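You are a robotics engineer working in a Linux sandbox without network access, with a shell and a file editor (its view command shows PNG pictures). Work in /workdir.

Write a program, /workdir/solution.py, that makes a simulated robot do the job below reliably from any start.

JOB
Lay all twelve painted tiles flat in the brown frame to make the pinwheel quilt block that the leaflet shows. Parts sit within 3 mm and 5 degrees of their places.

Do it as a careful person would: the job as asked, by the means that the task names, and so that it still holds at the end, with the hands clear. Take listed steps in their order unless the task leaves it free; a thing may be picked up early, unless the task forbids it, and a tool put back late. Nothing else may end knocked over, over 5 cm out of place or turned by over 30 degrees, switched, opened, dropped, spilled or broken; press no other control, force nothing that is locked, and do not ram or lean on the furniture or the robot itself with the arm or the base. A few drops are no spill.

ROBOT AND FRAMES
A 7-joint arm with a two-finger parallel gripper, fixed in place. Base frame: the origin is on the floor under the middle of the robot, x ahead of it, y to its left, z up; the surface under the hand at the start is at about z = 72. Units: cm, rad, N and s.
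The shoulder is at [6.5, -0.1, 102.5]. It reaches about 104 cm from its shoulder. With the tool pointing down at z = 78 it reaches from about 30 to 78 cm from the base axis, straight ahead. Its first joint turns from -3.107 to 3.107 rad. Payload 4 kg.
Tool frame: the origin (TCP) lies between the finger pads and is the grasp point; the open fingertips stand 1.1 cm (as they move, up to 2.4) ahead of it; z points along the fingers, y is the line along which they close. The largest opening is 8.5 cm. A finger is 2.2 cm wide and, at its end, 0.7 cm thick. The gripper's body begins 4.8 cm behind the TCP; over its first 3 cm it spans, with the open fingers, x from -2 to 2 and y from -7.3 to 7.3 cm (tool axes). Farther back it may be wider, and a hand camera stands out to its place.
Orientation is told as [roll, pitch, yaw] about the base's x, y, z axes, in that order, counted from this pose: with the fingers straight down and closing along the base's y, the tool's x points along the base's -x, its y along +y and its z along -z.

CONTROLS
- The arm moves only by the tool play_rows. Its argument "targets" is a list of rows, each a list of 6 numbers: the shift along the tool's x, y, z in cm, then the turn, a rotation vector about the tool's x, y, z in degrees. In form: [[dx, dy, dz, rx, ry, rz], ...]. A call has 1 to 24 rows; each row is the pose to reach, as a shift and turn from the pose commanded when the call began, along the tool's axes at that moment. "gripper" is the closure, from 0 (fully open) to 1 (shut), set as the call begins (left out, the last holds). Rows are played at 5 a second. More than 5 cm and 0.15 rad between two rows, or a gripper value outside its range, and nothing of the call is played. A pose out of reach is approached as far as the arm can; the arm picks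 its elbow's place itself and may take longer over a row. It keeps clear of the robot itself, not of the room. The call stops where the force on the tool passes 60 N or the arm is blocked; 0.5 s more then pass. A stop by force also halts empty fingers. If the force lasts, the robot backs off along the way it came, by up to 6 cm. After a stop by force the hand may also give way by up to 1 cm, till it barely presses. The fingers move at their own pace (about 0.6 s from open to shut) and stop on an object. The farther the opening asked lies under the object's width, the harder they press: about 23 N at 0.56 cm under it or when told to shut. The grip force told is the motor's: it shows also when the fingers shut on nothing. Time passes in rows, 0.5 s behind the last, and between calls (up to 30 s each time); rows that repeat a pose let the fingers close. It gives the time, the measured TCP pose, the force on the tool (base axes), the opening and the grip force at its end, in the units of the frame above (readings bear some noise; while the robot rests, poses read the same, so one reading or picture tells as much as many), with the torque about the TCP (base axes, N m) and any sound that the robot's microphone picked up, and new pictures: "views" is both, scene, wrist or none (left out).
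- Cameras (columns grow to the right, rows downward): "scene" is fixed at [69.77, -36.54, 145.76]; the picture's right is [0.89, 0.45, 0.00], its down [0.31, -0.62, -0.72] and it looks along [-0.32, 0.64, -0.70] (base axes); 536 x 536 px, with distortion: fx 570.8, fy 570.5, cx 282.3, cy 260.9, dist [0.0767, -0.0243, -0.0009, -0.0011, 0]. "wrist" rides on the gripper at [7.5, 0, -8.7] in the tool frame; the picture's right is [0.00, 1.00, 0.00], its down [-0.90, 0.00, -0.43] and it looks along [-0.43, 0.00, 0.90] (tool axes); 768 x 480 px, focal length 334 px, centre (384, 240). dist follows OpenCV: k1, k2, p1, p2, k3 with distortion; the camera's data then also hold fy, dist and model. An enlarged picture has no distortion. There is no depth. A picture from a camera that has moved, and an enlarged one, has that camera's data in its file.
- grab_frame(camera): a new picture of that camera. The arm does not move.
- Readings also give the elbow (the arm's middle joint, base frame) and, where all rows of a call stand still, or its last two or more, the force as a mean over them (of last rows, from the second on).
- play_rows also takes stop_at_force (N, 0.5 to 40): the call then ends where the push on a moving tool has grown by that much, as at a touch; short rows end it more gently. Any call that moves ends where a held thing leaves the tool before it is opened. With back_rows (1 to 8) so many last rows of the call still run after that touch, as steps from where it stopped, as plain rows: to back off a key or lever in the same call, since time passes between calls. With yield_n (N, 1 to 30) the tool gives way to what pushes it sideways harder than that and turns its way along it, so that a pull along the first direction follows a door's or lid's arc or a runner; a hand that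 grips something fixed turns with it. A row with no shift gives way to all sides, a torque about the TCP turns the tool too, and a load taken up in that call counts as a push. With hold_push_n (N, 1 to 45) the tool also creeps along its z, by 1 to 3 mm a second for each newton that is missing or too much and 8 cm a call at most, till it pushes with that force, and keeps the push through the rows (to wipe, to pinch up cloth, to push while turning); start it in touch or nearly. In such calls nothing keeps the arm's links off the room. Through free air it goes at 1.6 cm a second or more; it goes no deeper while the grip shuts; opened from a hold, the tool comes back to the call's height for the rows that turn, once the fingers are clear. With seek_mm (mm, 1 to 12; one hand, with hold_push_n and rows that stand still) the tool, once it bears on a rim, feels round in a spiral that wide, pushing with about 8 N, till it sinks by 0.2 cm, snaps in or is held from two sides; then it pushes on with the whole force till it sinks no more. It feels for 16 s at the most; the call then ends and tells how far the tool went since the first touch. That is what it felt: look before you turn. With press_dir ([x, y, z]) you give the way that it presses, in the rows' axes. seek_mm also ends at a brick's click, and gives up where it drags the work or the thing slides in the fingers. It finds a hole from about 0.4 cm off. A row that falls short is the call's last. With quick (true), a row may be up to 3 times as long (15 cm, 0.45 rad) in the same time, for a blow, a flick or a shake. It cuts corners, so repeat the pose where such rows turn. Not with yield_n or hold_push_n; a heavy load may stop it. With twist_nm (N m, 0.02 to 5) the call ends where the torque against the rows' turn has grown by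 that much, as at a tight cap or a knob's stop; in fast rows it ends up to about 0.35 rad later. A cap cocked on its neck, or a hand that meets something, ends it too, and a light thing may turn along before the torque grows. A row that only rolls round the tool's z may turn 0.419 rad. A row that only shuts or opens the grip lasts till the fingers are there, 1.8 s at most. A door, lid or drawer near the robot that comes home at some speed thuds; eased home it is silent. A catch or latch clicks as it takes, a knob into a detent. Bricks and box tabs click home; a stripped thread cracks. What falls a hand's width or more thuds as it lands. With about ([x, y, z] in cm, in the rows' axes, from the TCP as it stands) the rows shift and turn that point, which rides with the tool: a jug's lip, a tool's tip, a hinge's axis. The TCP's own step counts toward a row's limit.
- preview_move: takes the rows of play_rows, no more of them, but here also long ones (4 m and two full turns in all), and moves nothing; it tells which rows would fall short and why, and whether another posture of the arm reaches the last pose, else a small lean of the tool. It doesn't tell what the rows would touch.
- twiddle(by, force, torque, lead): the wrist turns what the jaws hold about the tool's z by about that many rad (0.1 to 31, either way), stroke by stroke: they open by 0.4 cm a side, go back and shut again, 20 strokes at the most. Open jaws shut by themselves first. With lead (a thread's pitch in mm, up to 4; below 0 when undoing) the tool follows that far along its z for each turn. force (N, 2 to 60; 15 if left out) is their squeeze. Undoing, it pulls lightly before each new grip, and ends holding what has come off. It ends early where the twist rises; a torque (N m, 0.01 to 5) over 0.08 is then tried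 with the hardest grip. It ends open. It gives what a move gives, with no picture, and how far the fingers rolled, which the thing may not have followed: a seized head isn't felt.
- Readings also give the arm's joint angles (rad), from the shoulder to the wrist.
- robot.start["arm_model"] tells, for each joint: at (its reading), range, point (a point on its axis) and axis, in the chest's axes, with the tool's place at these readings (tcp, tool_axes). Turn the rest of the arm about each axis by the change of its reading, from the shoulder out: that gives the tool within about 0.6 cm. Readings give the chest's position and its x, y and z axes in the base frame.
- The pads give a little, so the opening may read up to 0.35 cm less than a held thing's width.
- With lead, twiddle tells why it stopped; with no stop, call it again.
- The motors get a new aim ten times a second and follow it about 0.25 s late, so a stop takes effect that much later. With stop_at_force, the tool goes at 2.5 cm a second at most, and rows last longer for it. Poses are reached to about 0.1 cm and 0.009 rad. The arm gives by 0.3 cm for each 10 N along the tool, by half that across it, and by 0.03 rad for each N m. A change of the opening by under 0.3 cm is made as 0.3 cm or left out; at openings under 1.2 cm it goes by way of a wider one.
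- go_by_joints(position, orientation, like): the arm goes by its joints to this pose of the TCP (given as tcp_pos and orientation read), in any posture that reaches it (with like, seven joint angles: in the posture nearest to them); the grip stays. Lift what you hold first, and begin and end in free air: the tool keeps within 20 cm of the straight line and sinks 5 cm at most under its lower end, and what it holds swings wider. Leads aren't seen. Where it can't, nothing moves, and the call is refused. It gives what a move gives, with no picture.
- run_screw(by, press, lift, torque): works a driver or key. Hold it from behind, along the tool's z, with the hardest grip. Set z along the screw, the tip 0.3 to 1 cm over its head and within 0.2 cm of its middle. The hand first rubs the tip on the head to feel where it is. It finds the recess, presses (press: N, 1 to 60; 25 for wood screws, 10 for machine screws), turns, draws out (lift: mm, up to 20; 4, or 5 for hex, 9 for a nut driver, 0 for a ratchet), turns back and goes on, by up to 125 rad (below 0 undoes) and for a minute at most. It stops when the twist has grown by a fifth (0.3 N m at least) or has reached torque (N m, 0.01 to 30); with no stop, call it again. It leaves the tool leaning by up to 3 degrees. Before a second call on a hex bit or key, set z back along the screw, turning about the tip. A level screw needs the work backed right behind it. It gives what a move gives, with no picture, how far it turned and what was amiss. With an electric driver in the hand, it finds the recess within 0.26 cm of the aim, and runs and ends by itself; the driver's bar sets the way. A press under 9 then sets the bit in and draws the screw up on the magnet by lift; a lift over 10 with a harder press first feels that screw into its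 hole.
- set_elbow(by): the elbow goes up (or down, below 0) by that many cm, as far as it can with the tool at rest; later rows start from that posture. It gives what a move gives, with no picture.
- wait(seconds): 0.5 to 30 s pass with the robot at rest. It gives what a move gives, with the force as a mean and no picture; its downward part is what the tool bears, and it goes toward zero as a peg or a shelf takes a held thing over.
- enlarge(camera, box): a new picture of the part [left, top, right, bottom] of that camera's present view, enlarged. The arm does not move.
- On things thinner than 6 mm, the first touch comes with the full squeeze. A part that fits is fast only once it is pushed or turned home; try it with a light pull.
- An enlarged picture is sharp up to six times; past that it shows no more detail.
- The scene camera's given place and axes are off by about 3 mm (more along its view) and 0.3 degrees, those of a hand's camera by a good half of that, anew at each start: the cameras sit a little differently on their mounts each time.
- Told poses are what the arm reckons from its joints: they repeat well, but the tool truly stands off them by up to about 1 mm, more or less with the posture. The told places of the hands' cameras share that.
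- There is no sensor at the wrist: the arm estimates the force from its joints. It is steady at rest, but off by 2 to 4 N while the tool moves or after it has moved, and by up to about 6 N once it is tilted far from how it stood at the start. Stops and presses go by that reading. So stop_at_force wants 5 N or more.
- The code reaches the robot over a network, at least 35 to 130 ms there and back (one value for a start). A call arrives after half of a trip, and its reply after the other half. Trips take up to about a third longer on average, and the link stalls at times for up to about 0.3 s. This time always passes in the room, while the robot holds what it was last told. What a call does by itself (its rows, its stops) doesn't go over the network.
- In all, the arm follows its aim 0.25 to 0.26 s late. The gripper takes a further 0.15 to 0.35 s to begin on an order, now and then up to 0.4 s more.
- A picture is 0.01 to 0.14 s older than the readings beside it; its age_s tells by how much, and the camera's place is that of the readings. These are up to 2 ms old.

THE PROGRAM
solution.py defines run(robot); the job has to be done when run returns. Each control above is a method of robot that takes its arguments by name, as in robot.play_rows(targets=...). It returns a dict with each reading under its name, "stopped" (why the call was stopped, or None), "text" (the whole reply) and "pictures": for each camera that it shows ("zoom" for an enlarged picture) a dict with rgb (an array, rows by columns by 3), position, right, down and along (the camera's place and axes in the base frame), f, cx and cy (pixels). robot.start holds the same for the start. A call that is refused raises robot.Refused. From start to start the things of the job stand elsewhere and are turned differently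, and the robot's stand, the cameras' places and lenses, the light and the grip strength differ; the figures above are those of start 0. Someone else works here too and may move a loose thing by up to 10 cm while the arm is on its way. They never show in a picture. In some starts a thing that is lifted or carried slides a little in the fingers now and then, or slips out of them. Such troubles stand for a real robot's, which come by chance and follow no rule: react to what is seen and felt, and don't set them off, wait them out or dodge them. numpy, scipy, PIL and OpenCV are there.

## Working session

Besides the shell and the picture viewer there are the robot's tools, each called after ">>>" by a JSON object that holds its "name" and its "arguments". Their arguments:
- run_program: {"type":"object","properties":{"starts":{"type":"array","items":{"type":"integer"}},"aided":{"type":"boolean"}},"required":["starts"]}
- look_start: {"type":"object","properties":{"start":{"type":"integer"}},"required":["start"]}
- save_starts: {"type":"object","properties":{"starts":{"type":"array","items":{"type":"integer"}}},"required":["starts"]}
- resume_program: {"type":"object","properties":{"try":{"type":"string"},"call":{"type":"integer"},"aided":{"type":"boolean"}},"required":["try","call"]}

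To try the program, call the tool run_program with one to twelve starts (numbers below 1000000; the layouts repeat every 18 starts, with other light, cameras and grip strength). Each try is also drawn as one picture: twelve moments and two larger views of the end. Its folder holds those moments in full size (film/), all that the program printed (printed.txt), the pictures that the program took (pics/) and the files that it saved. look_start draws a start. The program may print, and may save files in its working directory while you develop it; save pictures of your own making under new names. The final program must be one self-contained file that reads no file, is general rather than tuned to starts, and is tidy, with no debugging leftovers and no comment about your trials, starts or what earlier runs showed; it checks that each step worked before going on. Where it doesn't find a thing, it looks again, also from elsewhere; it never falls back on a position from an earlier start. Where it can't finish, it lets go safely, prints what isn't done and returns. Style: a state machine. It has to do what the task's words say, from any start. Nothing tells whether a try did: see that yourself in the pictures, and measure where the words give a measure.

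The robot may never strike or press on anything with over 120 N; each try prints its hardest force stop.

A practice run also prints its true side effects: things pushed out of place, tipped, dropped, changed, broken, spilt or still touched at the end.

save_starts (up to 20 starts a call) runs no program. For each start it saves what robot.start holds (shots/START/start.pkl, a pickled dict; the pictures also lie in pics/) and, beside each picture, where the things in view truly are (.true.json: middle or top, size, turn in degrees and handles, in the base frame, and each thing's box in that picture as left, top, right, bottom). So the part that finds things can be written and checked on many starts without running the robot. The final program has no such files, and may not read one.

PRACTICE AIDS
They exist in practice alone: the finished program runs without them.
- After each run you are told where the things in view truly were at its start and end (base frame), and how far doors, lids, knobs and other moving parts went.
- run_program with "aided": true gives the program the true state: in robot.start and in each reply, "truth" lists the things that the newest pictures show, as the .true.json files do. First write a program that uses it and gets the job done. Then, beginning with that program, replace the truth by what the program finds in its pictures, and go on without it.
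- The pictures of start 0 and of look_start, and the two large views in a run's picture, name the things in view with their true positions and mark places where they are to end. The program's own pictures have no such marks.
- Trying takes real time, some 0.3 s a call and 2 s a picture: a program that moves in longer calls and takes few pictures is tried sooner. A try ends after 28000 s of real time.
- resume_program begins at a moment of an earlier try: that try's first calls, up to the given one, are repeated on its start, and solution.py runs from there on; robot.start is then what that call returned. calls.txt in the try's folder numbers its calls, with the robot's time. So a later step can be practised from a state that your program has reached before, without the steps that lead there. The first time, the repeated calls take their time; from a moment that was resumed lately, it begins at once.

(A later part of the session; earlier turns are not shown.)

```bash
cd /workdir && cat src/a_geometry.py
```

```text
"""Lay twelve painted tiles into the frame as the pinwheel quilt block of the leaflet.

Lengths are in cm and angles in rad. Tiles, frame, board and leaflet are prisms of known shape
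whose poses are fitted to the edges in the hand camera's pictures. The state machine is class Job.
"""
from collections import Counter, namedtuple
from contextlib import suppress
from functools import lru_cache
from itertools import product

import cv2
import numpy as np
from scipy.spatial.transform import Rotation

# ---------------------------------------------------------------- the things and the design

THICK = 1.4
PATCH, BORDER, SEAM = 6.0, 2.4, 0.06
FRAME_OUTER, FRAME_INNER = 20.06, 16.9
FRAME_HEIGHT, RIM_HEIGHT = 1.5, 0.7
BOARD_LENGTH, BOARD_WIDTH, BOARD_THICK = 88.0, 29.5, 0.6
LEAFLET_WIDTH, LEAFLET_HEIGHT, LEAFLET_LEAN = 42.0, 30.3, np.radians(30)
TABLE_Z = 72.0
SHIFT_ALLOWED, TURN_ALLOWED = 0.3, np.radians(5)
UP = np.array([0.0, 0.0, 1.0])


def rectangle(length, width):
    return np.array([[-1, -1], [1, -1], [1, 1], [-1, 1]]) * [length / 2, width / 2]


# A tile's origin is the middle of its top face's grip line, and its y axis runs along that line.
TRIANGLE_HEIGHT = PATCH / np.sqrt(2) - SEAM / 2 * (1 + np.sqrt(2))
TRIANGLE = np.array([[-1, -0.5], [1, -0.5], [0, 0.5]]) * TRIANGLE_HEIGHT
STRIP = rectangle(2 * PATCH + BORDER - SEAM, BORDER - SEAM)
OUTLINES = {"blue": STRIP, "red": TRIANGLE, "yellow": TRIANGLE, "cream": TRIANGLE}


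def wrap(angle, period=2 * np.pi):
    return (angle + period / 2) % period - period / 2


def heading(angle):
    return np.array([np.cos(angle), np.sin(angle), 0.0])


def turn(vector):
    return cv2.Rodrigues(np.asarray(vector, float))[0]


def turn_vector(matrix):
    return Rotation.from_matrix(matrix).as_rotvec()


def norm(vector):
    return float(np.linalg.norm(vector))


def ramp(value, low, high):
    return np.clip((value - low) / (high - low), 0.0, 1.0)


def grid(*axes):
    return np.array(list(product(*axes)), float)


class Pose:
    """A place p and axes R. a @ b chains two poses, and a(points) carries points out of a."""

    def __init__(self, p=(0, 0, 0), R=None):
        self.p = np.array(p, float)
        self.R = np.eye(3) if R is None else np.array(R, float)

    @staticmethod
    def level(p, yaw):
        return Pose(p, turn(UP * yaw))

    def __matmul__(self, other):
        return Pose(self(other.p), self.R @ other.R)

    def __call__(self, points):
        return np.asarray(points, float) @ self.R.T + self.p

    def inverse(self):
        return Pose(-self.R.T @ self.p, self.R.T)

    def moved(self, shift, spin=(0, 0, 0)):
        return Pose(self.p + shift, turn(spin) @ self.R)

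    def step_to(self, other):
        return np.r_[other.p - self.p, turn_vector(other.R @ self.R.T)]

    def flat_at(self, z):
        return Pose.level((*self.p[:2], z), self.yaw)

    @property
    def yaw(self):
        return float(np.arctan2(self.R[1, 0] - self.R[0, 1], self.R[0, 0] + self.R[1, 1]))

    @property
    def tilt(self):
        return float(np.arccos(np.clip(self.R[2, 2], -1, 1)))


def spun(angle):
    return Pose.level((0, 0, 0), angle)


def outward_normals(outline):
    sides = np.roll(outline, -1, -2) - outline
    return sides[..., ::-1] * [1, -1] / np.linalg.norm(sides, axis=-1, keepdims=True)


def gap_between(outlines, other):
    """The gap between each of some convex outlines and another one; negative where they overlap."""
    def beyond(a, b):
        offsets = b[..., None, :, :] - a[..., :, None, :]
        return (offsets * outward_normals(a)[..., None, :]).sum(-1).min(-1).max(-1)

    return np.maximum(beyond(outlines, other), beyond(other, outlines))


class Prism:
    """A convex outline, counter-clockwise, that reaches from its pose down by its depth."""

    def __init__(self, colour, outline, depth, pose):
        self.colour, self.outline, self.depth, self.pose = colour, outline, depth, pose
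        self.normals = outward_normals(outline)
        self.offsets = (self.normals * outline).sum(1)

    def top(self):
        return self.pose(np.c_[self.outline, np.zeros(len(self.outline))])

    def corners(self):
        return np.vstack([self.top(), self.top() - self.pose.R[:, 2] * self.depth])

    def footprint(self):
        return cv2.convexHull(self.corners()[:, :2].astype(np.float32))[:, 0].astype(float)

    def rims(self):
        """The top face's edges as (start, end, height of the wall under it)."""
        return [(a, b, self.depth) for a, b in zip(self.outline, np.roll(self.outline, -1, 0))]

    def parts(self):
        return [self]

    def heights_over_faces(self, points, margin=0.0):
        local = self.pose.inverse()(np.atleast_2d(points))
        sides = local[:, :2] @ self.normals.T - self.offsets
        return np.c_[sides, local[:, 2], -self.depth - local[:, 2]] - margin

    def distance(self, points):
        """A lower bound of the points' distance from the prism; negative inside it."""
        return self.heights_over_faces(points).max(1)

    def entries(self, starts, ends, margin):
        """The share of the way from each start to its end at which the prism begins; infinite if it is missed."""
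        start, end = self.heights_over_faces(starts, margin), self.heights_over_faces(ends, margin)
        rate = end - start
        rate[np.abs(rate) < 1e-9] = 1e-9
        crossing = -start / rate
        enter = np.where(rate < 0, crossing, 0.0).max(1)
        leave = np.where(rate > 0, crossing, 1.0).min(1)
        return np.where(enter < leave, enter, np.inf)

    def hides(self, eye, points, margin=0.0):
        return self.entries(eye, points, margin) < 1

    def room_under(self, points, margin):
        """How far each point can sink until it meets the prism, taken as wider by the margin."""
        return self.entries(points + UP * 10, points - UP * 30, margin) * 40 - 10 + margin


def room_over(solids, points, margin=-0.15):
    return np.min([solid.room_under(points, margin) for solid in solids], axis=0)


class Tile(Prism):
    def __init__(self, colour, pose):
        super().__init__(colour, OUTLINES[colour], THICK, pose)
        self.width = float(np.ptp(self.outline[:, 1]))

    @property
    def stands(self):
        return self.pose.tilt > 0.7

    def middle(self):
        return self.corners().mean(0)

    def sole(self):
        """Points along the edges of the face that is turned down."""
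        corners = self.corners()
        low = corners[corners[:, 2].argsort()[:4]] if self.stands else corners[len(self.outline):]
        return np.linspace(low[:, None], low[None], 15).reshape(-1, 3)

    def turned(self, spin):
        """The pose after a turn about the tile's middle."""
        return Pose(self.middle(), turn(spin)) @ Pose(self.pose.p - self.middle(), self.pose.R)

    def ways(self, pose):
        """The poses that look the same: a strip may lie either way round."""
        return [pose, pose @ spun(np.pi)] if self.colour == "blue" else [pose]

    def lookalikes(self, pose):
        """The poses that a partly seen triangle may be taken for: a sharp corner with its two sides swapped."""
        a, b = np.c_[TRIANGLE[:2], np.zeros(2)]
        swap = Pose(a) @ spun(-np.pi * 3 / 4) @ Pose(-b)
        return [] if self.colour == "blue" or self.stands else [pose @ swap, pose @ swap.inverse()]

    def face_points(self):
        """Points spread over the top face, away from its edges."""
        points = grid(np.arange(-7, 7.1, 0.5), np.arange(-2, 2.1, 0.5), [0])
        return self.pose(points[(points[:, :2] @ self.normals.T - self.offsets).max(1) < -0.3])


class Frame(Prism):
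    """The frame. Its origin is level with the rim, and its y axis points to the leaflet."""

    def __init__(self, pose):
        super().__init__("brown", rectangle(FRAME_OUTER, FRAME_OUTER), FRAME_HEIGHT, pose)

    def rims(self):
        inner = rectangle(FRAME_INNER, FRAME_INNER)
        return super().rims() + [(b, a, RIM_HEIGHT) for a, b in zip(inner, np.roll(inner, -1, 0))]

    def rails(self):
        rail = rectangle(FRAME_OUTER, (FRAME_OUTER - FRAME_INNER) / 2) + [0, (FRAME_OUTER + FRAME_INNER) / 4]
        return [Prism("brown", rail, FRAME_HEIGHT, self.pose @ spun(k * np.pi / 2)) for k in range(4)]

    def parts(self):
        floor = Prism("wood", self.outline, FRAME_HEIGHT - RIM_HEIGHT, self.pose.moved(-UP * RIM_HEIGHT))
        return self.rails() + [floor]


def leaflet_on(foot):
    """The leaflet with the room behind it, from the level pose of its lower edge's middle."""
    sheet = foot @ Pose(R=turn((np.pi / 2 - LEAFLET_LEAN, 0, 0))) @ Pose((0, LEAFLET_HEIGHT / 2, 0))
    return Prism("cream", rectangle(LEAFLET_WIDTH, LEAFLET_HEIGHT), 20.0, sheet)


# A tile's place in the frame's axes, and the aim for it, a little farther out to widen the last gaps.
Slot = namedtuple("Slot", "colour place aim")


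def slots(colour, quarters, x, y, yaw, outward):
    place = Pose.level((x, y, THICK - RIM_HEIGHT), yaw)
    return [Slot(colour, spun(k * np.pi / 2) @ place, spun(k * np.pi / 2) @ place.moved((*outward, 0)))
            for k in quarters]


DESIGN = (slots("blue", range(4), BORDER / 2, PATCH + BORDER / 2, 0, (0.06, 0.1))
          + slots("red", (1, 3), -PATCH / 4, PATCH * 3 / 4, -np.pi / 4, (0, 0.11))
          + slots("yellow", (0, 2), -PATCH / 4, PATCH * 3 / 4, -np.pi / 4, (0, 0.11))
          + slots("cream", range(4), PATCH / 4, PATCH * 3 / 4, np.pi / 4, (0.05, 0.02)))

# ---------------------------------------------------------------- the hand's shape

FINGER_WIDTH = 2.2
DOWN = np.diag([1.0, -1.0, -1.0])
CAMERA = np.array([7.5, 0.0, -8.7])
HAND_BODY = np.vstack([grid((-2.5, 2.5), (-7.5, 0, 7.5), (-4.8, -9)), grid((6, 10), (-4.5, 0, 4.5), (-7, -12)),
                       grid((-5, 5), (-5, 5), (-12, -18, -24, -30))])


def hand_down(p, facing):
    """The tool pointing down, with its camera standing out in the direction of the angle facing."""
    return Pose.level(p, facing) @ Pose(R=DOWN)


def facing_of(tool):
    return Pose(R=tool.R @ DOWN).yaw


def fingertip_lead(opening):
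    """How far the fingertips stand ahead of the TCP; they swing on a link."""
    return float(np.sqrt(5.75 ** 2 - (opening / 2 - 0.55) ** 2) - 3.32)


def finger_points(opening):
    """Points on the ends of both fingers, in tool axes."""
    pad = grid(np.linspace(-0.5, 0.5, 5) * FINGER_WIDTH, (0.05, 0.4, 0.75), (0, -1))
    back = np.vstack([grid((-0.8, 0, 0.8), [1.2], [-0.3]), grid((-0.8, 0, 0.8), [1.5], (-1.2, -2.4))])
    finger = np.vstack([pad, back]) + [0, opening / 2, fingertip_lead(opening)]
    return np.vstack([finger, finger * [1, -1, 1]])


def hand_blocks(opening):
    """Corner points, in tool axes, of convex blocks that enclose the fingers and the palm."""
    half, tip = opening / 2, fingertip_lead(opening)

    def slab(x, inner, outer, z):
        return [[sx * x, y, z] for sx in (-1, 1) for y in (inner, outer)]

    finger = [slab(1.1, half, half + 0.75, tip) + slab(1.1, half, half + 0.75, tip - 3.8),
              slab(0.8, half + 0.3, half + 1.3, tip - 0.2) + slab(0.8, half + 0.3, half + 1.9, tip - 4.0),
              slab(2.0, half + 0.2, half + 2.0, tip - 3.6) + slab(2.0, 0.7, 7.3, -6.5)]
    palm = slab(3.0, -3.5, 3.5, -5.4) + slab(3.0, -3.5, 3.5, -7.0)
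    return [np.array(block) * [1, side, 1] for block in finger for side in (-1, 1)] + [np.array(palm)]
```

```bash
cd /workdir && cat src/b_vision.py
```

```text
# ---------------------------------------------------------------- seeing

USUAL_GREY = np.log(np.array([96.0, 103.0, 109.0]) / 255)
GAMMA = 2.2
EDGE_INSET = 0.024  # Edges are rounded, so they show this far inside the outline.

# How far a fit may shift a body along its x, y, z and turn it about them, and its search widths.
BLOCK_SPREAD = (0.3, 0.3, 0.08, 0.002, 0.002, 0.02)
FLAT_SPREAD = (0.3, 0.3, 0.01, 0.002, 0.002, 0.05)
HELD_SPREAD = (0.5, 0.1, 0.3, 0.01, 0.15, 0.015)
RESTING_SPREAD = (1.0, 1.0, 0.05, 0.005, 0.005, 0.3)
LOOSE_SPREAD = (1.0, 1.0, 0.6, 0.2, 0.2, 0.3)
SLANTS = np.array([(0.22, 0, 0), (-0.22, 0, 0), (0, 0.2, 0), (0, -0.2, 0), (0.6, 0, 0), (-0.6, 0, 0)])
FINE_REACHES = (0.3, 0.15, 0.1, 0.06, 0.05)


def colour_share(colour, shades):
    """How surely log colours, taken relative to the board's grey, are of the named paint."""
    light = shades[..., 1]
    red, blue = shades[..., 0] - light, shades[..., 2] - light
    warmth = red - blue / 2
    if colour == "blue":
        return ramp(blue - red, 0.25, 0.45) * ramp(light, -1.6, -1.3)
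    if colour == "red":
        return ramp(red + blue, 0.3, 0.5)
    if colour == "yellow":
        return ramp(-blue - 1.5 * red, 0.15, 0.35) * ramp(light, -0.5, -0.2)
    if colour == "cream":
        return ramp(warmth, 0.29, 0.22) * ramp(warmth, 0.02, 0.07) * ramp(light, 0.2, 0.45)
    if colour == "brown":
        return ramp(warmth, 0.12, 0.24) * ramp(light, 0.4, 0.22) * ramp(red + blue, 0.5, 0.3)
    if colour == "paper":
        return ramp(warmth, 0.26, 0.17) * ramp(warmth, 0.07, 0.13) * ramp(light, 0.0, 0.2)
    if colour == "wood":
        return ramp(warmth, 0.15, 0.25) * ramp(light, 0.1, 0.3)
    return ramp(np.hypot(red, blue), 0.15, 0.08) * ramp(light, -0.9, -0.6) * ramp(light, 0.55, 0.4)


def sample(image, uv):
    flat = np.asarray(uv, np.float32).reshape(-1, uv.shape[-2], 2)
    values = cv2.remap(image, flat, None, cv2.INTER_LINEAR)
    return values.reshape(uv.shape[:-1] + image.shape[2:])


class View:
    """A picture with its camera. mount is the true camera's pose in the told camera's axes."""

    def __init__(self, picture, grey=USUAL_GREY, mount=Pose()):
        rgb = np.ascontiguousarray(picture["rgb"])
        self.f = float(picture["f"])
        self.centre = np.array([picture["cx"], picture["cy"]]) - 0.5
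        if picture.get("dist") is not None:
            ideal = np.array([[self.f, 0, self.centre[0]], [0, self.f, self.centre[1]], [0, 0, 1]])
            real = ideal.copy()
            real[1, 1] = picture.get("fy", self.f)
            rgb = cv2.undistort(rgb, real, np.asarray(picture["dist"], float), None, ideal)
        axes = np.column_stack([picture["right"], picture["down"], picture["along"]])
        self.told = Pose(picture["position"], Rotation.from_matrix(axes).as_matrix())
        self.camera = self.told @ mount
        self.light = cv2.GaussianBlur(((rgb.astype(np.float32) + 4) / 255) ** GAMMA, (0, 0), 0.7)
        self.grey = grey
        self.clear = np.zeros(rgb.shape[:2], np.float32)
        self.clear[2:-2, 2:-2] = 1

    def project(self, points):
        local = self.camera.inverse()(points)
        return self.centre + self.f * local[..., :2] / np.maximum(local[..., 2:], 0.5)

    def blank_hand(self, tool, opening):
        for block in hand_blocks(opening):
            hull = cv2.convexHull(np.round(self.project(tool(block))).astype(np.int32))
            cv2.fillConvexPoly(self.clear, hull, 0)

    def shade_of(self, light):
        return np.log(np.maximum(light, 1e-4)) / GAMMA - self.grey

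    def shades(self, uv):
        """Log colours relative to the grey at these pixels, and whether the pixels are in plain sight."""
        return self.shade_of(sample(self.light, uv)), sample(self.clear, uv) > 0.99

    def paint(self, colour, points):
        """The colour's share at each of the points, and which of them are in plain sight."""
        shades, seen = self.shades(self.project(points))
        return colour_share(colour, shades) * seen, seen

    def learn_grey(self, points):
        """Take the board's grey from these points, most of which lie on it."""
        shades, seen = self.shades(self.project(points))
        red, blue = shades[:, 0] - shades[:, 1], shades[:, 2] - shades[:, 1]
        greyish = seen & (np.abs(red) < 0.16) & (np.abs(blue) < 0.16) & (np.abs(shades[:, 1]) < 0.7)
        greyish &= red - blue < 0.17
        if greyish.sum() >= 40:
            self.grey = self.grey + np.median(shades[greyish], axis=0)


class Plan:
    """A view redrawn as seen from straight above, over a level rectangle around a pose."""

    def __init__(self, view, pose, half_length, half_width, cell):
        xs, ys = np.arange(-half_length, half_length, cell), np.arange(-half_width, half_width, cell)
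        self.pose, self.cell = pose, cell
        self.points = pose(np.stack([*np.meshgrid(xs, ys), np.zeros((len(ys), len(xs)))], -1))
        self.shades, self.seen = view.shades(view.project(self.points))

    def share(self, colour):
        return (colour_share(colour, self.shades) * self.seen).astype(np.float32)

    def stencil(self, points, radius):
        """The convex hull of points, given as offsets in base axes, drawn around a kernel's middle."""
        kernel = np.zeros((2 * radius + 1,) * 2, np.uint8)
        cells = (np.asarray(points) @ self.pose.R)[:, :2] / self.cell + radius
        cv2.fillConvexPoly(kernel, cv2.convexHull(np.round(cells * 16).astype(np.int32)), 1, shift=4)
        return kernel.astype(np.float32)


def mean_under(kernel, share, seen, least_seen):
    """The mean share under a kernel at every place; it fades where too little is in sight."""
    total = cv2.filter2D(share, -1, kernel, borderType=cv2.BORDER_CONSTANT)
    area = cv2.filter2D(seen, -1, kernel, borderType=cv2.BORDER_CONSTANT)
    return total / np.maximum(area, least_seen * kernel.sum())


def spot_frame(view, rim_z):
    """The best match for a brown square with no grey inside and grey around: (score, pose)."""
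    plan = Plan(view, Pose((30, 0, rim_z)), 62, 90, 0.4)
    seen = plan.seen.astype(np.float32)
    brown, grey = plan.share("brown"), plan.share("grey")
    filling = np.max([plan.share(colour) for colour in ("wood", *OUTLINES)], axis=0)
    best = (0.0, None)
    for yaw in np.radians(np.arange(0, 90, 3)):
        hole, rim, gap, surround = [
            plan.stencil(spun(yaw)(np.c_[rectangle(side, side), np.zeros(4)]), 46)
            for side in (FRAME_INNER - 0.3, FRAME_OUTER - 0.4, FRAME_OUTER + 1, FRAME_OUTER + 5)]
        score = (mean_under(rim - hole, brown, seen, 0.8) * mean_under(hole, filling, seen, 0.8)
                 * np.minimum(mean_under(surround - gap, grey, seen, 0.7), 0.7) / 0.7)
        at = np.unravel_index(score.argmax(), score.shape)
        if score[at] > best[0]:
            best = (float(score[at]), Pose.level(plan.points[at], yaw))
    return best


def spot_leaflet(views, frame_pose):
    """The leaflet behind the frame that best has paper inside its lower rim and none outside."""
    def lower_rim(inset):
        sides = grid(np.array([-1, 1]) * (LEAFLET_WIDTH / 2 - inset), np.arange(1, 14.0), [0])
        return np.vstack([grid(np.arange(-20, 20.1, 1.5), [inset], [0]), sides]) - [0, LEAFLET_HEIGHT / 2, 0]

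    def contrast(leaflets):
        rims = np.array([leaflet.pose(np.vstack([lower_rim(0.5), lower_rim(-0.7)])) for leaflet in leaflets])
        total = 0
        for view in views:
            (inside, outside), seen = (np.split(values, 2, axis=1) for values in view.paint("paper", rims))
            total = total + ((inside - outside) * seen[0] * seen[1]).sum(1)
        return total

    best = np.array([0.0, 17.0, 0.0])
    for stride, counts in ((np.array([1.0, 0.7, 0.035]), (12, 7, 6)), (np.array([0.3, 0.2, 0.01]), (4, 4, 4))):
        places = best + grid(*(range(-count, count + 1) for count in counts)) * stride
        leaflets = [leaflet_on(frame_pose @ Pose.level((x, y, -FRAME_HEIGHT - BOARD_THICK), yaw))
                    for x, y, yaw in places]
        scores = contrast(leaflets)
        best = places[scores.argmax()]
    return leaflets[scores.argmax()]


@lru_cache(maxsize=None)
def stances(colour, standing):
    """A tile in all the ways it can lie, or stand on a side, on a floor one thickness under the origin."""
    sides = outward_normals(OUTLINES[colour])[::2 if colour == "blue" else 1]
    tips = [np.cross((*side, 0), -UP) * np.pi / 2 for side in sides] if standing else [np.zeros(3)]
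    yaws = np.radians(np.arange(0, 180, 3) if colour == "blue" else np.arange(0, 360, 6))
    tiles = [Tile(colour, spun(yaw) @ Pose(R=turn(tip))) for tip, yaw in product(tips, yaws)]
    return [Tile(colour, tile.pose.moved(-UP * (THICK + tile.corners()[:, 2].min()))) for tile in tiles]


def spot_tiles(view, plan, colour, standing, known):
    """Tiles of a colour that match the plan, apart from the known things: a list of (score, tile)."""
    share, open_to_view, eye = plan.share(colour), plan.seen.copy(), view.camera.p
    patch = share > 0
    on_table = eye + (plan.points[patch] - eye) * (eye[2] - TABLE_Z) / (eye[2] - plan.pose.p[2])
    for thing in known:
        open_to_view[patch] &= ~thing.hides(eye, on_table, 0.15)
    share *= open_to_view
    solid = cv2.morphologyEx((share > 0.5).astype(np.uint8), cv2.MORPH_OPEN, np.ones((3, 3), np.uint8))
    radius, rim = int(10 / plan.cell) if colour == "blue" else int(7.5 / plan.cell), round(0.7 / plan.cell)
    _, labels, boxes, _ = cv2.connectedComponentsWithStats(solid)
    found = []
    for label, (left, top, width, height, area) in enumerate(boxes[1:], 1):
        if not 5 < area * plan.cell ** 2 < (70 if standing else 260):
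            continue
        window = np.s_[max(top - 3 * rim, 0):top + height + 3 * rim, max(left - 3 * rim, 0):left + width + 3 * rim]
        part = share[window] * np.isin(labels[window], (0, label))
        seen, points = open_to_view[window].astype(np.float32), plan.points[window]
        ray = plan.points[top + height // 2, left + width // 2] - eye
        stencils = []
        for tile in stances(colour, standing):
            if tile.pose.R[:, 2] @ ray < 0:
                shadow = tile.corners() - ray * tile.corners()[:, 2:] / (ray[2] + tile.corners()[:, 2:])
                body = plan.stencil(shadow, radius)
                around = cv2.dilate(body, np.ones((2 * rim + 1,) * 2, np.uint8)) - body
                bright = plan.stencil(tile.top(), radius) if colour == "cream" and not standing else body
                stencils.append((tile.pose, bright, around))
        while part.sum() * plan.cell ** 2 > 5:
            scores = np.array([mean_under(body, part, seen, 0.65) - mean_under(around, part, seen, 0.5)
                               for _, body, around in stencils])
            index, *at = np.unravel_index(scores.argmax(), scores.shape)
            if scores.max() < 0.5:
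                break
            tile = Tile(colour, stencils[index][0].moved(points[tuple(at)]))
            found.append((float(scores.max()), tile))
            part *= ~tile.hides(eye, points.reshape(-1, 3), 0.3).reshape(part.shape)
    return found


def resting(tile, eye, solids):
    """The pose in which a level tile, slid along the line of sight, comes to rest on the solids."""
    slopes, ray = grid(*[np.sinh(np.linspace(-2.5, 2.5, 41)) / 10] * 2), tile.middle() - eye
    for _ in range(2):
        points = tile.sole()
        drops = (room_over(solids, points) + slopes @ (points - tile.middle())[:, :2].T).min(1)
        tile = Tile(tile.colour, tile.pose.moved(-ray * drops.max() / ray[2]))
    along_x, along_y = np.arctan(slopes[drops.argmax()])
    return tile.turned((along_y, -along_x, 0))


def edge_samples(view, body, others, spacing):
    """Points on the body's visible edges, with the edges' directions and which are top edges."""
    points, directions, on_top, wall_widths = [], [], [], []
    eye = body.pose.inverse()(view.camera.p)
    for a, b, wall in body.rims():
        length = norm(b - a)
        count = max(3, int(length / spacing))
        along = np.r_[b - a, 0] / length
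        top = np.r_[a, 0] + np.cross(UP, along) * EDGE_INSET + np.linspace(0.35, length - 0.35, count)[:, None] * along
        facing = bool((eye[:2] - a) @ [along[1], -along[0]] > 0)
        upper = [(0.0, 1)] if eye[2] > 1.0 else [(0.0, -1)] * facing
        for drop, sense in upper + [(wall, 1)] * facing:
            points.append(top - UP * drop)
            directions.append(np.tile(along * sense, (count, 1)))
            on_top.append(np.full(count, drop == 0 and sense > 0))
            wall_widths.append(np.full(count, wall * facing))
    points, directions = body.pose(np.vstack(points)), np.vstack(directions) @ body.pose.R.T
    on_top, wall_widths = np.concatenate(on_top), np.concatenate(wall_widths)
    keep = np.ones(len(points), bool)
    for other in others:
        if other is not body and norm(other.pose.p - body.pose.p) < 24:
            for part in other.parts():
                raised = part.pose.p[2] > points[:, 2] + 0.3
                keep &= ~part.hides(view.camera.p, points + UP * 0.2 * ~raised[:, None], 0.12)
    return points[keep], directions[keep], on_top[keep], wall_widths[keep]


def measure_edges(view, body, others, reach):
    """Find the body's edges in the view within about reach of where they should be.

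    Returns the edge points, for each the vector whose product with a shift of the point is its
    shift across the edge, the shift that the picture asks for, and a weight from 0 to 1.
    """
    scale = view.f / max(norm(body.pose.p - view.camera.p), 5.0)
    points, directions, on_top, walls = edge_samples(view, body, others, max(0.45, 7 / scale))
    if not len(points):
        return points, points, np.zeros(0), np.zeros(0)
    uv = view.project(points)
    tangent = view.project(points + directions * 0.01) - uv
    tangent /= np.linalg.norm(tangent, axis=1)[:, None] + 1e-12
    normal = np.c_[-tangent[:, 1], tangent[:, 0]]
    wall_px = np.abs(((view.project(points - body.pose.R[:, 2] * walls[:, None]) - uv) * normal).sum(1))
    spread = max(reach * scale, 1.2)
    offsets = np.arange(-np.ceil(2 * spread + 4), np.ceil(2 * spread + 4) + 0.1, 0.5)
    grid = (uv[:, None, None] + offsets[None, :, None, None] * normal[:, None, None]
            + np.arange(-3, 4, 1.5)[None, None, :, None] * tangent[:, None, None])
    grid = grid.reshape(len(uv), -1, 2)
    seen = (sample(view.clear, grid) > 0.99).reshape(len(uv), len(offsets), -1).all(2)
    profile = sample(view.light, grid).reshape(len(uv), len(offsets), -1, 3).mean(2)
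    shades = view.shade_of(profile)
    paint = colour_share(body.colour, shades)

    def shifted(values, steps):
        return values[:, np.clip(np.arange(len(offsets)) + steps, 0, len(offsets) - 1)]

    slope = np.linalg.norm(shifted(profile, 1) - shifted(profile, -1), axis=2)
    contrast = np.linalg.norm(shifted(shades, 3) - shifted(shades, -3), axis=2)
    peak = (slope >= shifted(slope, 1)) & (slope > shifted(slope, -1)) & shifted(seen, 3) & shifted(seen, -4)
    inside, outside = shifted(paint, -4), shifted(paint, 4)
    inner_end = shifted(shades, -8) + shifted(shades, -6) - 2 * shifted(shades, -4)
    plain = np.exp(-(np.linalg.norm(inner_end, axis=2) / 0.45) ** 2)
    strength = contrast ** 2 / (contrast ** 2 + 0.1 ** 2)
    both_painted = (on_top & (wall_px > 3))[:, None] & (body.colour in ("blue", "red", "yellow"))
    suits = np.where(both_painted, 0.3 + 0.7 * outside, 1 - 0.5 * outside) * (0.25 + 0.75 * inside)
    if body.colour == "cream":
        bare = colour_share("grey", shades)
        suits = np.where(on_top[:, None], suits, 0.7 - 0.5 * shifted(bare, -4))
        suits *= 1 - 0.7 * shifted(bare, 4) * (on_top & (wall_px > 4))[:, None]
    score = peak * strength * suits * np.where(on_top[:, None], 0.3 + 0.7 * plain, 1.0)
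    score *= np.exp(-0.5 * (offsets / spread) ** 2)
    rows, best = np.arange(len(uv)), np.clip(score.argmax(1), 1, len(offsets) - 2)
    before, at, after = (slope[rows, best + k] for k in (-1, 0, 1))
    fine = np.clip(0.5 * (before - after) / np.minimum(before - 2 * at + after, -1e-6), -0.5, 0.5)
    miss = offsets[best] + 0.5 * fine
    weight = np.minimum(score[rows, best] * 2, 1.0)
    usable = seen[:, len(offsets) // 2 - 4] & seen[:, len(offsets) // 2 + 3] & (on_top | (wall_px > 3))
    local = view.camera.inverse()(points)
    across = np.c_[normal, -(normal * local[:, :2]).sum(1) / local[:, 2]] @ view.camera.R.T
    across *= (view.f / local[:, 2] / scale)[:, None]
    return points[usable], across[usable], miss[usable] / scale, weight[usable]


def solve_step(jacobian, miss, weight, reach, prior_offset, prior_spread):
    """One robust least-squares step, held to a prior that lies prior_offset away."""
    noise, stiffness = max(reach / 2, 0.03), 1 / np.asarray(prior_spread) ** 2
    step = np.zeros(jacobian.shape[1])
    for width in (2.0, 1.0, 0.7):
        rest = (miss - jacobian @ step) / (noise * width)
        rows = jacobian.T * (weight / (1 + rest ** 2) / (2 * noise) ** 2)
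        step = np.linalg.solve(rows @ jacobian + np.diag(stiffness), rows @ miss + stiffness * prior_offset)
    return step


def fit(bodies, views, others, spread, reaches):
    """Move the bodies as one until their edges match the views.

    spread tells how far they may shift along, and turn about, the first body's axes.
    Returns the share of their visible edges that match, and the number of points that do.
    """
    lead, first = bodies[0], bodies[0].pose
    axes = np.kron(np.eye(2), first.R if first.tilt < 0.7 else np.eye(3))
    for reach in reaches:
        found = [measure_edges(view, body, others, reach) for view in views for body in bodies]
        points, across, miss, weight = map(np.concatenate, zip(*found))
        if len(points) < 6:
            return 0.0, 0
        jacobian = np.c_[across, np.cross(points - lead.pose.p, across)] @ axes
        step = solve_step(jacobian, miss, weight, reach, lead.pose.step_to(first) @ axes, spread)
        change = Pose(lead.pose.p).moved(*(axes @ step).reshape(2, 3)) @ Pose(-lead.pose.p)
        for body in bodies:
            body.pose = change @ body.pose
    matching = (weight > 0.3) & (np.abs(miss - jacobian @ step) < max(reach, 0.06))
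    return float(matching.mean()), int(matching.sum())


def fit_from(tile, starts, views, others, spread, good=0.9, supports=()):
    """Fit a tile from one starting pose after another, until it matches well. Returns the best share.

    With supports, which are sets of solids, a pose counts less the farther it is from resting on one set.
    """
    best = (-1.0, tile.pose)
    for start in starts:
        tile.pose = start
        share, count = fit([tile], views, others, spread, (0.45, 0.3, 0.2, 0.12, 0.08, 0.05))
        share *= min(count / 10, 1.0)
        if supports:
            share -= 0.4 * ramp(min(abs(room_over(solids, tile.sole()).min()) for solids in supports), 0.3, 1.3)
        if share > best[0] + 0.03:
            best = (share, tile.pose)
        if share >= good:
            break
    tile.pose = best[1]
    return best[0]


def locate_frame(view, rim_z, height_spread):
    """The frame's pose, up to quarter turns, wherever it shows in the view; else None."""
    score, guess = spot_frame(view, rim_z)
    frame = Frame(guess)
    if score > 0.35 and fit([frame], [view], [], (1, 1, height_spread, 0.002, 0.002, 0.1), (0.6, 0.4, 0.2, 0.1))[0] > 0.45:
        return frame.pose
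    return None


def calibrate(frame, views):
    """Fit the hand camera's mount and the frame's place together. Returns (mount, matching share).

    Each view may be off a little by itself too, as the arm's joints are.
    """
    count, first = len(views), frame.pose
    spread = [0.3] * 3 + [0.006] * 3 + [3, 3, 0.01, 0.001, 0.001, 0.3] + ([0.03] * 3 + [0.0005] * 3) * count
    values = np.zeros(len(spread))
    for reach in (0.4, 0.3, 0.2, 0.1, 0.06, 0.05, 0.05):
        jacobians, misses, weights = [], [], []
        for index, view in enumerate(views):
            points, across, miss, weight = measure_edges(view, frame, [], reach)
            by_camera = -np.c_[across @ view.told.R, np.cross(points - view.camera.p, across) @ view.told.R]
            by_frame = np.c_[across, np.cross(points - frame.pose.p, across)]
            jacobians.append(np.c_[by_camera, by_frame, np.kron(np.eye(count)[index], by_camera)])
            misses.append(miss)
            weights.append(weight)
        miss, weight = np.concatenate(misses), np.concatenate(weights)
        values += solve_step(np.vstack(jacobians), miss, weight, reach, -values, spread)
        frame.pose = first.moved(values[6:9], values[9:12])
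        for view, own in zip(views, values[12:].reshape(count, 6) + values[:6]):
            view.camera = view.told @ Pose(own[:3], turn(own[3:]))
    return Pose(values[:3], turn(values[3:6])), float(((weight > 0.3) & (np.abs(miss) < 0.1)).mean())
```

```bash
cd /workdir && cat src/c_arm.py src/d_table.py
```

```text
# ---------------------------------------------------------------- the arm

WIDE_OPEN = 8.5
WRIST_REACH = (25.6, 72.4)
SWING_LIMIT = 2.65
TOUCH_FORCE = 6


class Stopped(Exception):
    """A move through free air was refused or did not arrive."""


class Arm:
    """The arm and its gripper. Rows count from the commanded pose, which aim keeps track of."""

    def __init__(self, robot):
        self.robot = robot
        model = robot.start["arm_model"]
        joints = np.array(model["point"])
        self.shoulder = np.r_[joints[0, :2], joints[1, 2]] + robot.start["chest position"]
        self.wrist = -UP * norm(joints[5] - model["tcp"])
        self.read(robot.start)
        self.aim = self.pose

    def read(self, reply):
        axes = Rotation.from_euler("xyz", reply["orientation"]).as_matrix() @ turn(UP * np.pi) @ DOWN
        self.pose = Pose(reply["tcp_pos"], axes)
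        self.opening, self.squeeze = reply["gripper_width"], reply["finger_force"]

    def call(self, control, **arguments):
        try:
            reply = control(**arguments)
        except self.robot.Refused as refusal:
            raise Stopped from refusal
        self.read(reply)
        return reply

    def azimuth(self, point):
        return float(np.arctan2(point[1] - self.shoulder[1], point[0] - self.shoulder[0]))

    def swing(self, tool):
        """The last joint's angle, about: zero with the camera on the side away from the robot."""
        return wrap(facing_of(tool) - self.azimuth(tool.p))

    def strain(self, tool):
        """Zero for an easy pose, one at the limit of the arm's reach or of its last joint."""
        reach = norm(tool(self.wrist) - self.shoulder)
        return max(0.0, 1 - (reach - WRIST_REACH[0]) / 3, 1 - (WRIST_REACH[1] - reach) / 3,
                   1 - (SWING_LIMIT - abs(self.swing(tool))) / 0.6)

    def way(self, start, goal, stride):
        """Poses along the straight line, turning the way that keeps the last joint in its range."""
        spin = self.swing(goal) - self.swing(start) + wrap(self.azimuth(goal.p) - self.azimuth(start.p))
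        leans = [turn_vector(end.R @ hand_down(end.p, facing_of(end)).R.T) for end in (start, goal)]
        count = int(max(norm(goal.p - start.p) / stride, (abs(spin) + norm(leans[1] - leans[0])) / 0.14)) + 1
        return [hand_down(start.p, facing_of(start) + spin * share).moved(
            (goal.p - start.p) * share, leans[0] + (leans[1] - leans[0]) * share)
            for share in np.arange(1, count + 1) / count]

    def play(self, poses, **options):
        """Go through the poses. Returns whether the last one was reached."""
        for first in range(0, len(poses), 24):
            batch = poses[first:first + 24]
            steps = [self.aim.inverse() @ pose for pose in batch]
            rows = [[*step.p.tolist(), *np.degrees(turn_vector(step.R)).tolist()] for step in steps]
            reply = self.call(self.robot.play_rows, targets=rows, **options)
            error = batch[-1].step_to(self.pose)
            if reply["stopped"] or norm(error[:3]) > 1.0 or norm(error[3:]) > 0.06:
                self.aim = self.pose
                return False
            self.aim = batch[-1].moved(error[:3] / 4, error[3:] / 4)
        return True

    def move(self, *goals, stride=4.0, opening=None):
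        """Go through free air by way of the goals, and come to rest."""
        poses = [self.aim]
        for goal in goals:
            poses += self.way(poses[-1], goal, stride)
        options = {} if opening is None else {"gripper": self.closure(opening)}
        if not self.play(poses[1:] + poses[-1:], **options):
            raise Stopped

    def creep(self, *goals, stride=0.2, force=TOUCH_FORCE):
        """Go slowly by way of the goals. Returns False if a touch ended the move."""
        poses = [self.aim]
        for goal in goals:
            poses += self.way(poses[-1], goal, stride)
        return self.play(poses[1:], stop_at_force=force)

    def unfold(self, goal):
        """Go to a pose high over the table, in the posture with the elbow up."""
        angles = Rotation.from_matrix(goal.R @ DOWN @ turn(UP * np.pi)).as_euler("xyz")
        posture = [self.azimuth(goal.p), 0.35, 0.0, 1.55, 0.0, 1.25, self.swing(goal)]
        self.call(self.robot.go_by_joints, position=goal.p.tolist(), orientation=angles.tolist(), like=posture)
        self.aim = self.pose

    @staticmethod
    def closure(opening):
        return float(np.clip(1 - opening / WIDE_OPEN, 0, 1))

    def grip(self, opening):
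        self.play([self.aim], gripper=self.closure(opening))

    @property
    def loaded(self):
        return self.opening > 0.8 and self.squeeze > 5

    def picture(self, camera="wrist", box=None):
        if box:
            return self.robot.enlarge(camera=camera, box=box)["pictures"]["zoom"]
        return self.robot.grab_frame(camera=camera)["pictures"][camera]


# ---------------------------------------------------------------- the table as last seen

class Table:
    """The frame, the board, the leaflet, the loose tiles, and the tiles laid, by their slot's number."""

    def __init__(self, frame_pose):
        self.frame, self.rim_z = Frame(frame_pose), frame_pose.p[2]
        outline = rectangle(BOARD_LENGTH, BOARD_WIDTH)
        self.board = Prism("grey", outline, BOARD_THICK, frame_pose.moved(-UP * FRAME_HEIGHT))
        self.leaflet = None
        self.loose, self.laid, self.known_flat = [], {}, set()

    @property
    def seat_z(self):
        """The height of the top of a tile that lies flat in the frame."""
        return self.frame.pose.p[2] - RIM_HEIGHT + THICK

    def aim(self, number):
        return self.frame.pose @ DESIGN[number].aim

    def place(self, number):
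        return self.frame.pose @ DESIGN[number].place

    def block(self):
        return [self.frame, *self.laid.values()]

    def things(self):
        return self.block() + self.loose

    def solids(self, near, but=None):
        """The convex parts that fingers or a tile could meet around a point."""
        top = Prism("wood", rectangle(400, 400), 5.0, self.board.pose.moved(-UP * BOARD_THICK))
        close = [thing for thing in self.things() if thing is not but and thing.distance(near)[0] < 14]
        return [top, self.board] + [part for thing in close for part in thing.parts()]

    def highest(self):
        return max(self.seat_z, *(thing.corners()[:, 2].max() for thing in self.things()))

    def bare_board(self):
        points = self.board.pose(grid(np.arange(-41, 42.0), np.arange(-12, 13.0), [0]))
        return points[self.frame.distance(points) > 1.5]

    def beyond_board(self, points):
        """How far the points reach out over the board's edge; negative if they are all over the board."""
        return self.board.heights_over_faces(points)[:, :-2].max()

    def strays(self):
        """The loose tiles that lie in or on the frame."""
        return [tile for tile in self.loose if gap_between(tile.footprint(), self.frame.footprint()) < -0.3]

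    def nearest(self, colour, point, within):
        tiles = [tile for tile in self.loose if tile.colour == colour and norm(tile.pose.p - point) < within]
        return min(tiles, key=lambda tile: norm(tile.pose.p - point), default=None)

    def twins(self, tile):
        """The loose tiles of a tile's colour that take up the same place."""
        return [old for old in self.loose if old.colour == tile.colour
                and np.median(old.distance(np.linspace(tile.corners(), tile.middle(), 4).reshape(-1, 3))) < 0.9]

    def is_raised(self, tile):
        return tile.top()[:, 2].max() > self.seat_z + 0.3

    def misplacement(self, number):
        """How far a laid tile is from its place, as a share of what is allowed."""
        tile = self.laid[number]
        off = self.place(number).inverse() @ tile.pose
        line = grid([0], (-tile.width / 2, 0), [0])
        shift = np.linalg.norm((off(line) - line)[:, :2], axis=1).max()
        return np.inf if self.is_raised(tile) else max(shift / SHIFT_ALLOWED, abs(off.yaw) / TURN_ALLOWED)

    def put_frame(self, pose):
        """Give the frame a new pose; the tiles in it go along."""
        step = self.frame.pose.step_to(pose)
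        change = Pose(pose.p, turn(step[3:])) @ Pose(-self.frame.pose.p)
        for body in self.block():
            body.pose = change @ body.pose

    def refit_block(self, view, held=()):
        """Fit the frame and the tiles in it as one. Returns whether they match the view."""
        self.put_frame(self.frame.pose.flat_at(self.rim_z))
        return fit(self.block(), [view], self.things() + list(held), BLOCK_SPREAD, FINE_REACHES)[0] > 0.55

    def refit(self, tile, views, held=()):
        """Fit a loose tile as it would rest on what is under it; else at any slant, which counts for less."""
        last, others, twins = tile.pose, self.block() + list(held), self.twins(tile)
        under = [solid for solid in self.solids(last.p, tile) if solid not in twins]
        level = Tile(tile.colour, last if tile.stands else tile.turned(np.cross(last.R[:, 2], UP)))
        fixed = [solid for solid in under if solid not in self.loose]
        rests = [resting(level, views[-1].camera.p, solids) for solids in (fixed, under)]
        starts = rests[:1 + (rests[1].p[2] > rests[0].p[2])] + level.lookalikes(rests[0])
        share = fit_from(tile, starts, views, others, RESTING_SPREAD)
        if share < 0.9:
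            free = Tile(tile.colour, rests[0])
            starts = [tile.pose, last] + [free.turned(last.R @ slant).moved(UP * norm(slant)) for slant in SLANTS]
            free_share = fit_from(free, starts, views, others, LOOSE_SPREAD, supports=(fixed, under)) - 0.1
            if free_share > share:
                tile.pose, share = free.pose, free_share
        return share

    def refit_laid(self, views):
        """Fit each laid tile by itself, and strike off those that no longer show at their slots."""
        for number, tile in list(self.laid.items()):
            others, last = [thing for thing in self.things() if thing is not tile], tile.pose
            share = fit_from(tile, [last.flat_at(self.seat_z), self.aim(number)], views, others, FLAT_SPREAD, 0.8)
            if share > 0.9:
                self.known_flat.add(tile)
            if share < (0.5 if tile in self.known_flat else 0.8):
                lifted = Tile(tile.colour, last.flat_at(self.seat_z + 0.6))
                starts = [last, lifted.pose] + [lifted.turned(last.R @ slant) for slant in SLANTS[:4]]
                lifted_share = fit_from(lifted, starts, views, others, LOOSE_SPREAD)
                if lifted_share > share + 0.12 and self.is_raised(lifted):
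                    tile.pose, share = lifted.pose, lifted_share
            if share < 0.45 or self.is_gone(views[-1], tile):
                del self.laid[number]

    def adopt(self, number):
        """Count a stray as laid if it has sunk into the frame close to this slot. Returns whether one has."""
        for tile in self.strays():
            sunk = not tile.stands and tile.corners()[:, 2].min() < self.seat_z - THICK + 0.6
            for pose in tile.ways(tile.pose):
                off = self.place(number).inverse() @ pose
                if sunk and tile.colour == DESIGN[number].colour and norm(off.p[:2]) < 1.5 and abs(off.yaw) < 0.35:
                    self.loose.remove(tile)
                    tile.pose, self.laid[number] = pose, tile
                    return True
        return False

    def take_up(self, number):
        """Count a laid tile as loose again."""
        self.loose.append(self.laid.pop(number))
        self.known_flat.discard(self.loose[-1])

    def is_gone(self, view, tile, held=()):
        """Whether the tile's place is in sight and does not show its colour."""
        points = tile.face_points()
        share, seen = view.paint(tile.colour, points)
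        for other in [*self.loose, *held]:
            if other is not tile:
                seen &= ~other.hides(view.camera.p, points + UP * 0.3)
        return seen.mean() > 0.4 and share[seen].mean() < 0.4

    def take_stock(self, view, centre, radius, held=()):
        """Bring the loose tiles around a point up to date with a view."""
        self.loose = [tile for tile in self.loose
                      if norm(tile.pose.p - centre) > radius or not self.is_gone(view, tile, held)]
        plans = [Plan(view, Pose((*centre[:2], self.board.pose.p[2] + THICK)), radius + 7, radius + 7, 0.25)]
        if self.laid:
            plans.append(Plan(view, self.frame.pose.flat_at(self.seat_z + THICK), 14, 14, 0.25))
        shares = {}
        for standing, plan, colour in product((False, True), plans, OUTLINES):
            known = [tile for tile, share in shares.items() if share > 0.9] + [self.leaflet, *held]
            known += [tile for tile in self.laid.values() if tile.colour == colour]
            for score, tile in spot_tiles(view, plan, colour, standing, known):
                if norm((tile.pose.p - centre)[:2]) > radius:
                    continue
                share = shares[tile] = self.refit(tile, [view], held)
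                around = tile.corners()[:, None] + grid((-0.7, 0.7), (-0.7, 0.7), [0])
                twins, whole = self.twins(tile), view.paint(colour, around)[1].all()
                if score + share < 1.25 or tile.stands and (share < 0.8 or not whole):
                    continue
                if all(whole and share > shares.get(twin, 0.75) + 0.05 for twin in twins):
                    self.loose = [old for old in self.loose if old not in twins] + [tile]

    def roomiest(self, number, rails=False):
        """The pose nearest a slot's aim that leaves ample room to the tiles around it, or the most room.

        With rails, the room to the frame's rim counts, and the tiles may be brushed.
        """
        aim, outline = self.aim(number), OUTLINES[DESIGN[number].colour]
        around = [(tile, 0.2 * rails) for tile in self.laid.values()]
        around += [(rail, 0.0) for rail in self.frame.rails() if rails]
        around = [(aim.inverse()(body.top())[:, :2], give) for body, give in around]
        around = [(other, give) for other, give in around if gap_between(outline, other) < 1.0]
        best = np.zeros(3)
        for stride in (0.1, 0.03, 0.01):
            steps = best + grid(range(-4, 5), range(-4, 5), range(-2, 3)) * [stride, stride, stride / 6]
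            across = np.c_[-outline[:, 1], outline[:, 0]]
            outlines = outline + steps[:, None, :2] + steps[:, None, 2:] * across
            room = np.full(len(steps), 0.3)
            for other, give in around:
                room = np.minimum(room, gap_between(outlines, other) + give)
            best = steps[(room - 0.1 * np.linalg.norm(steps * [1, 1, 8], axis=1)).argmax()]
        return aim @ Pose.level((*best[:2], 0), best[2])
```

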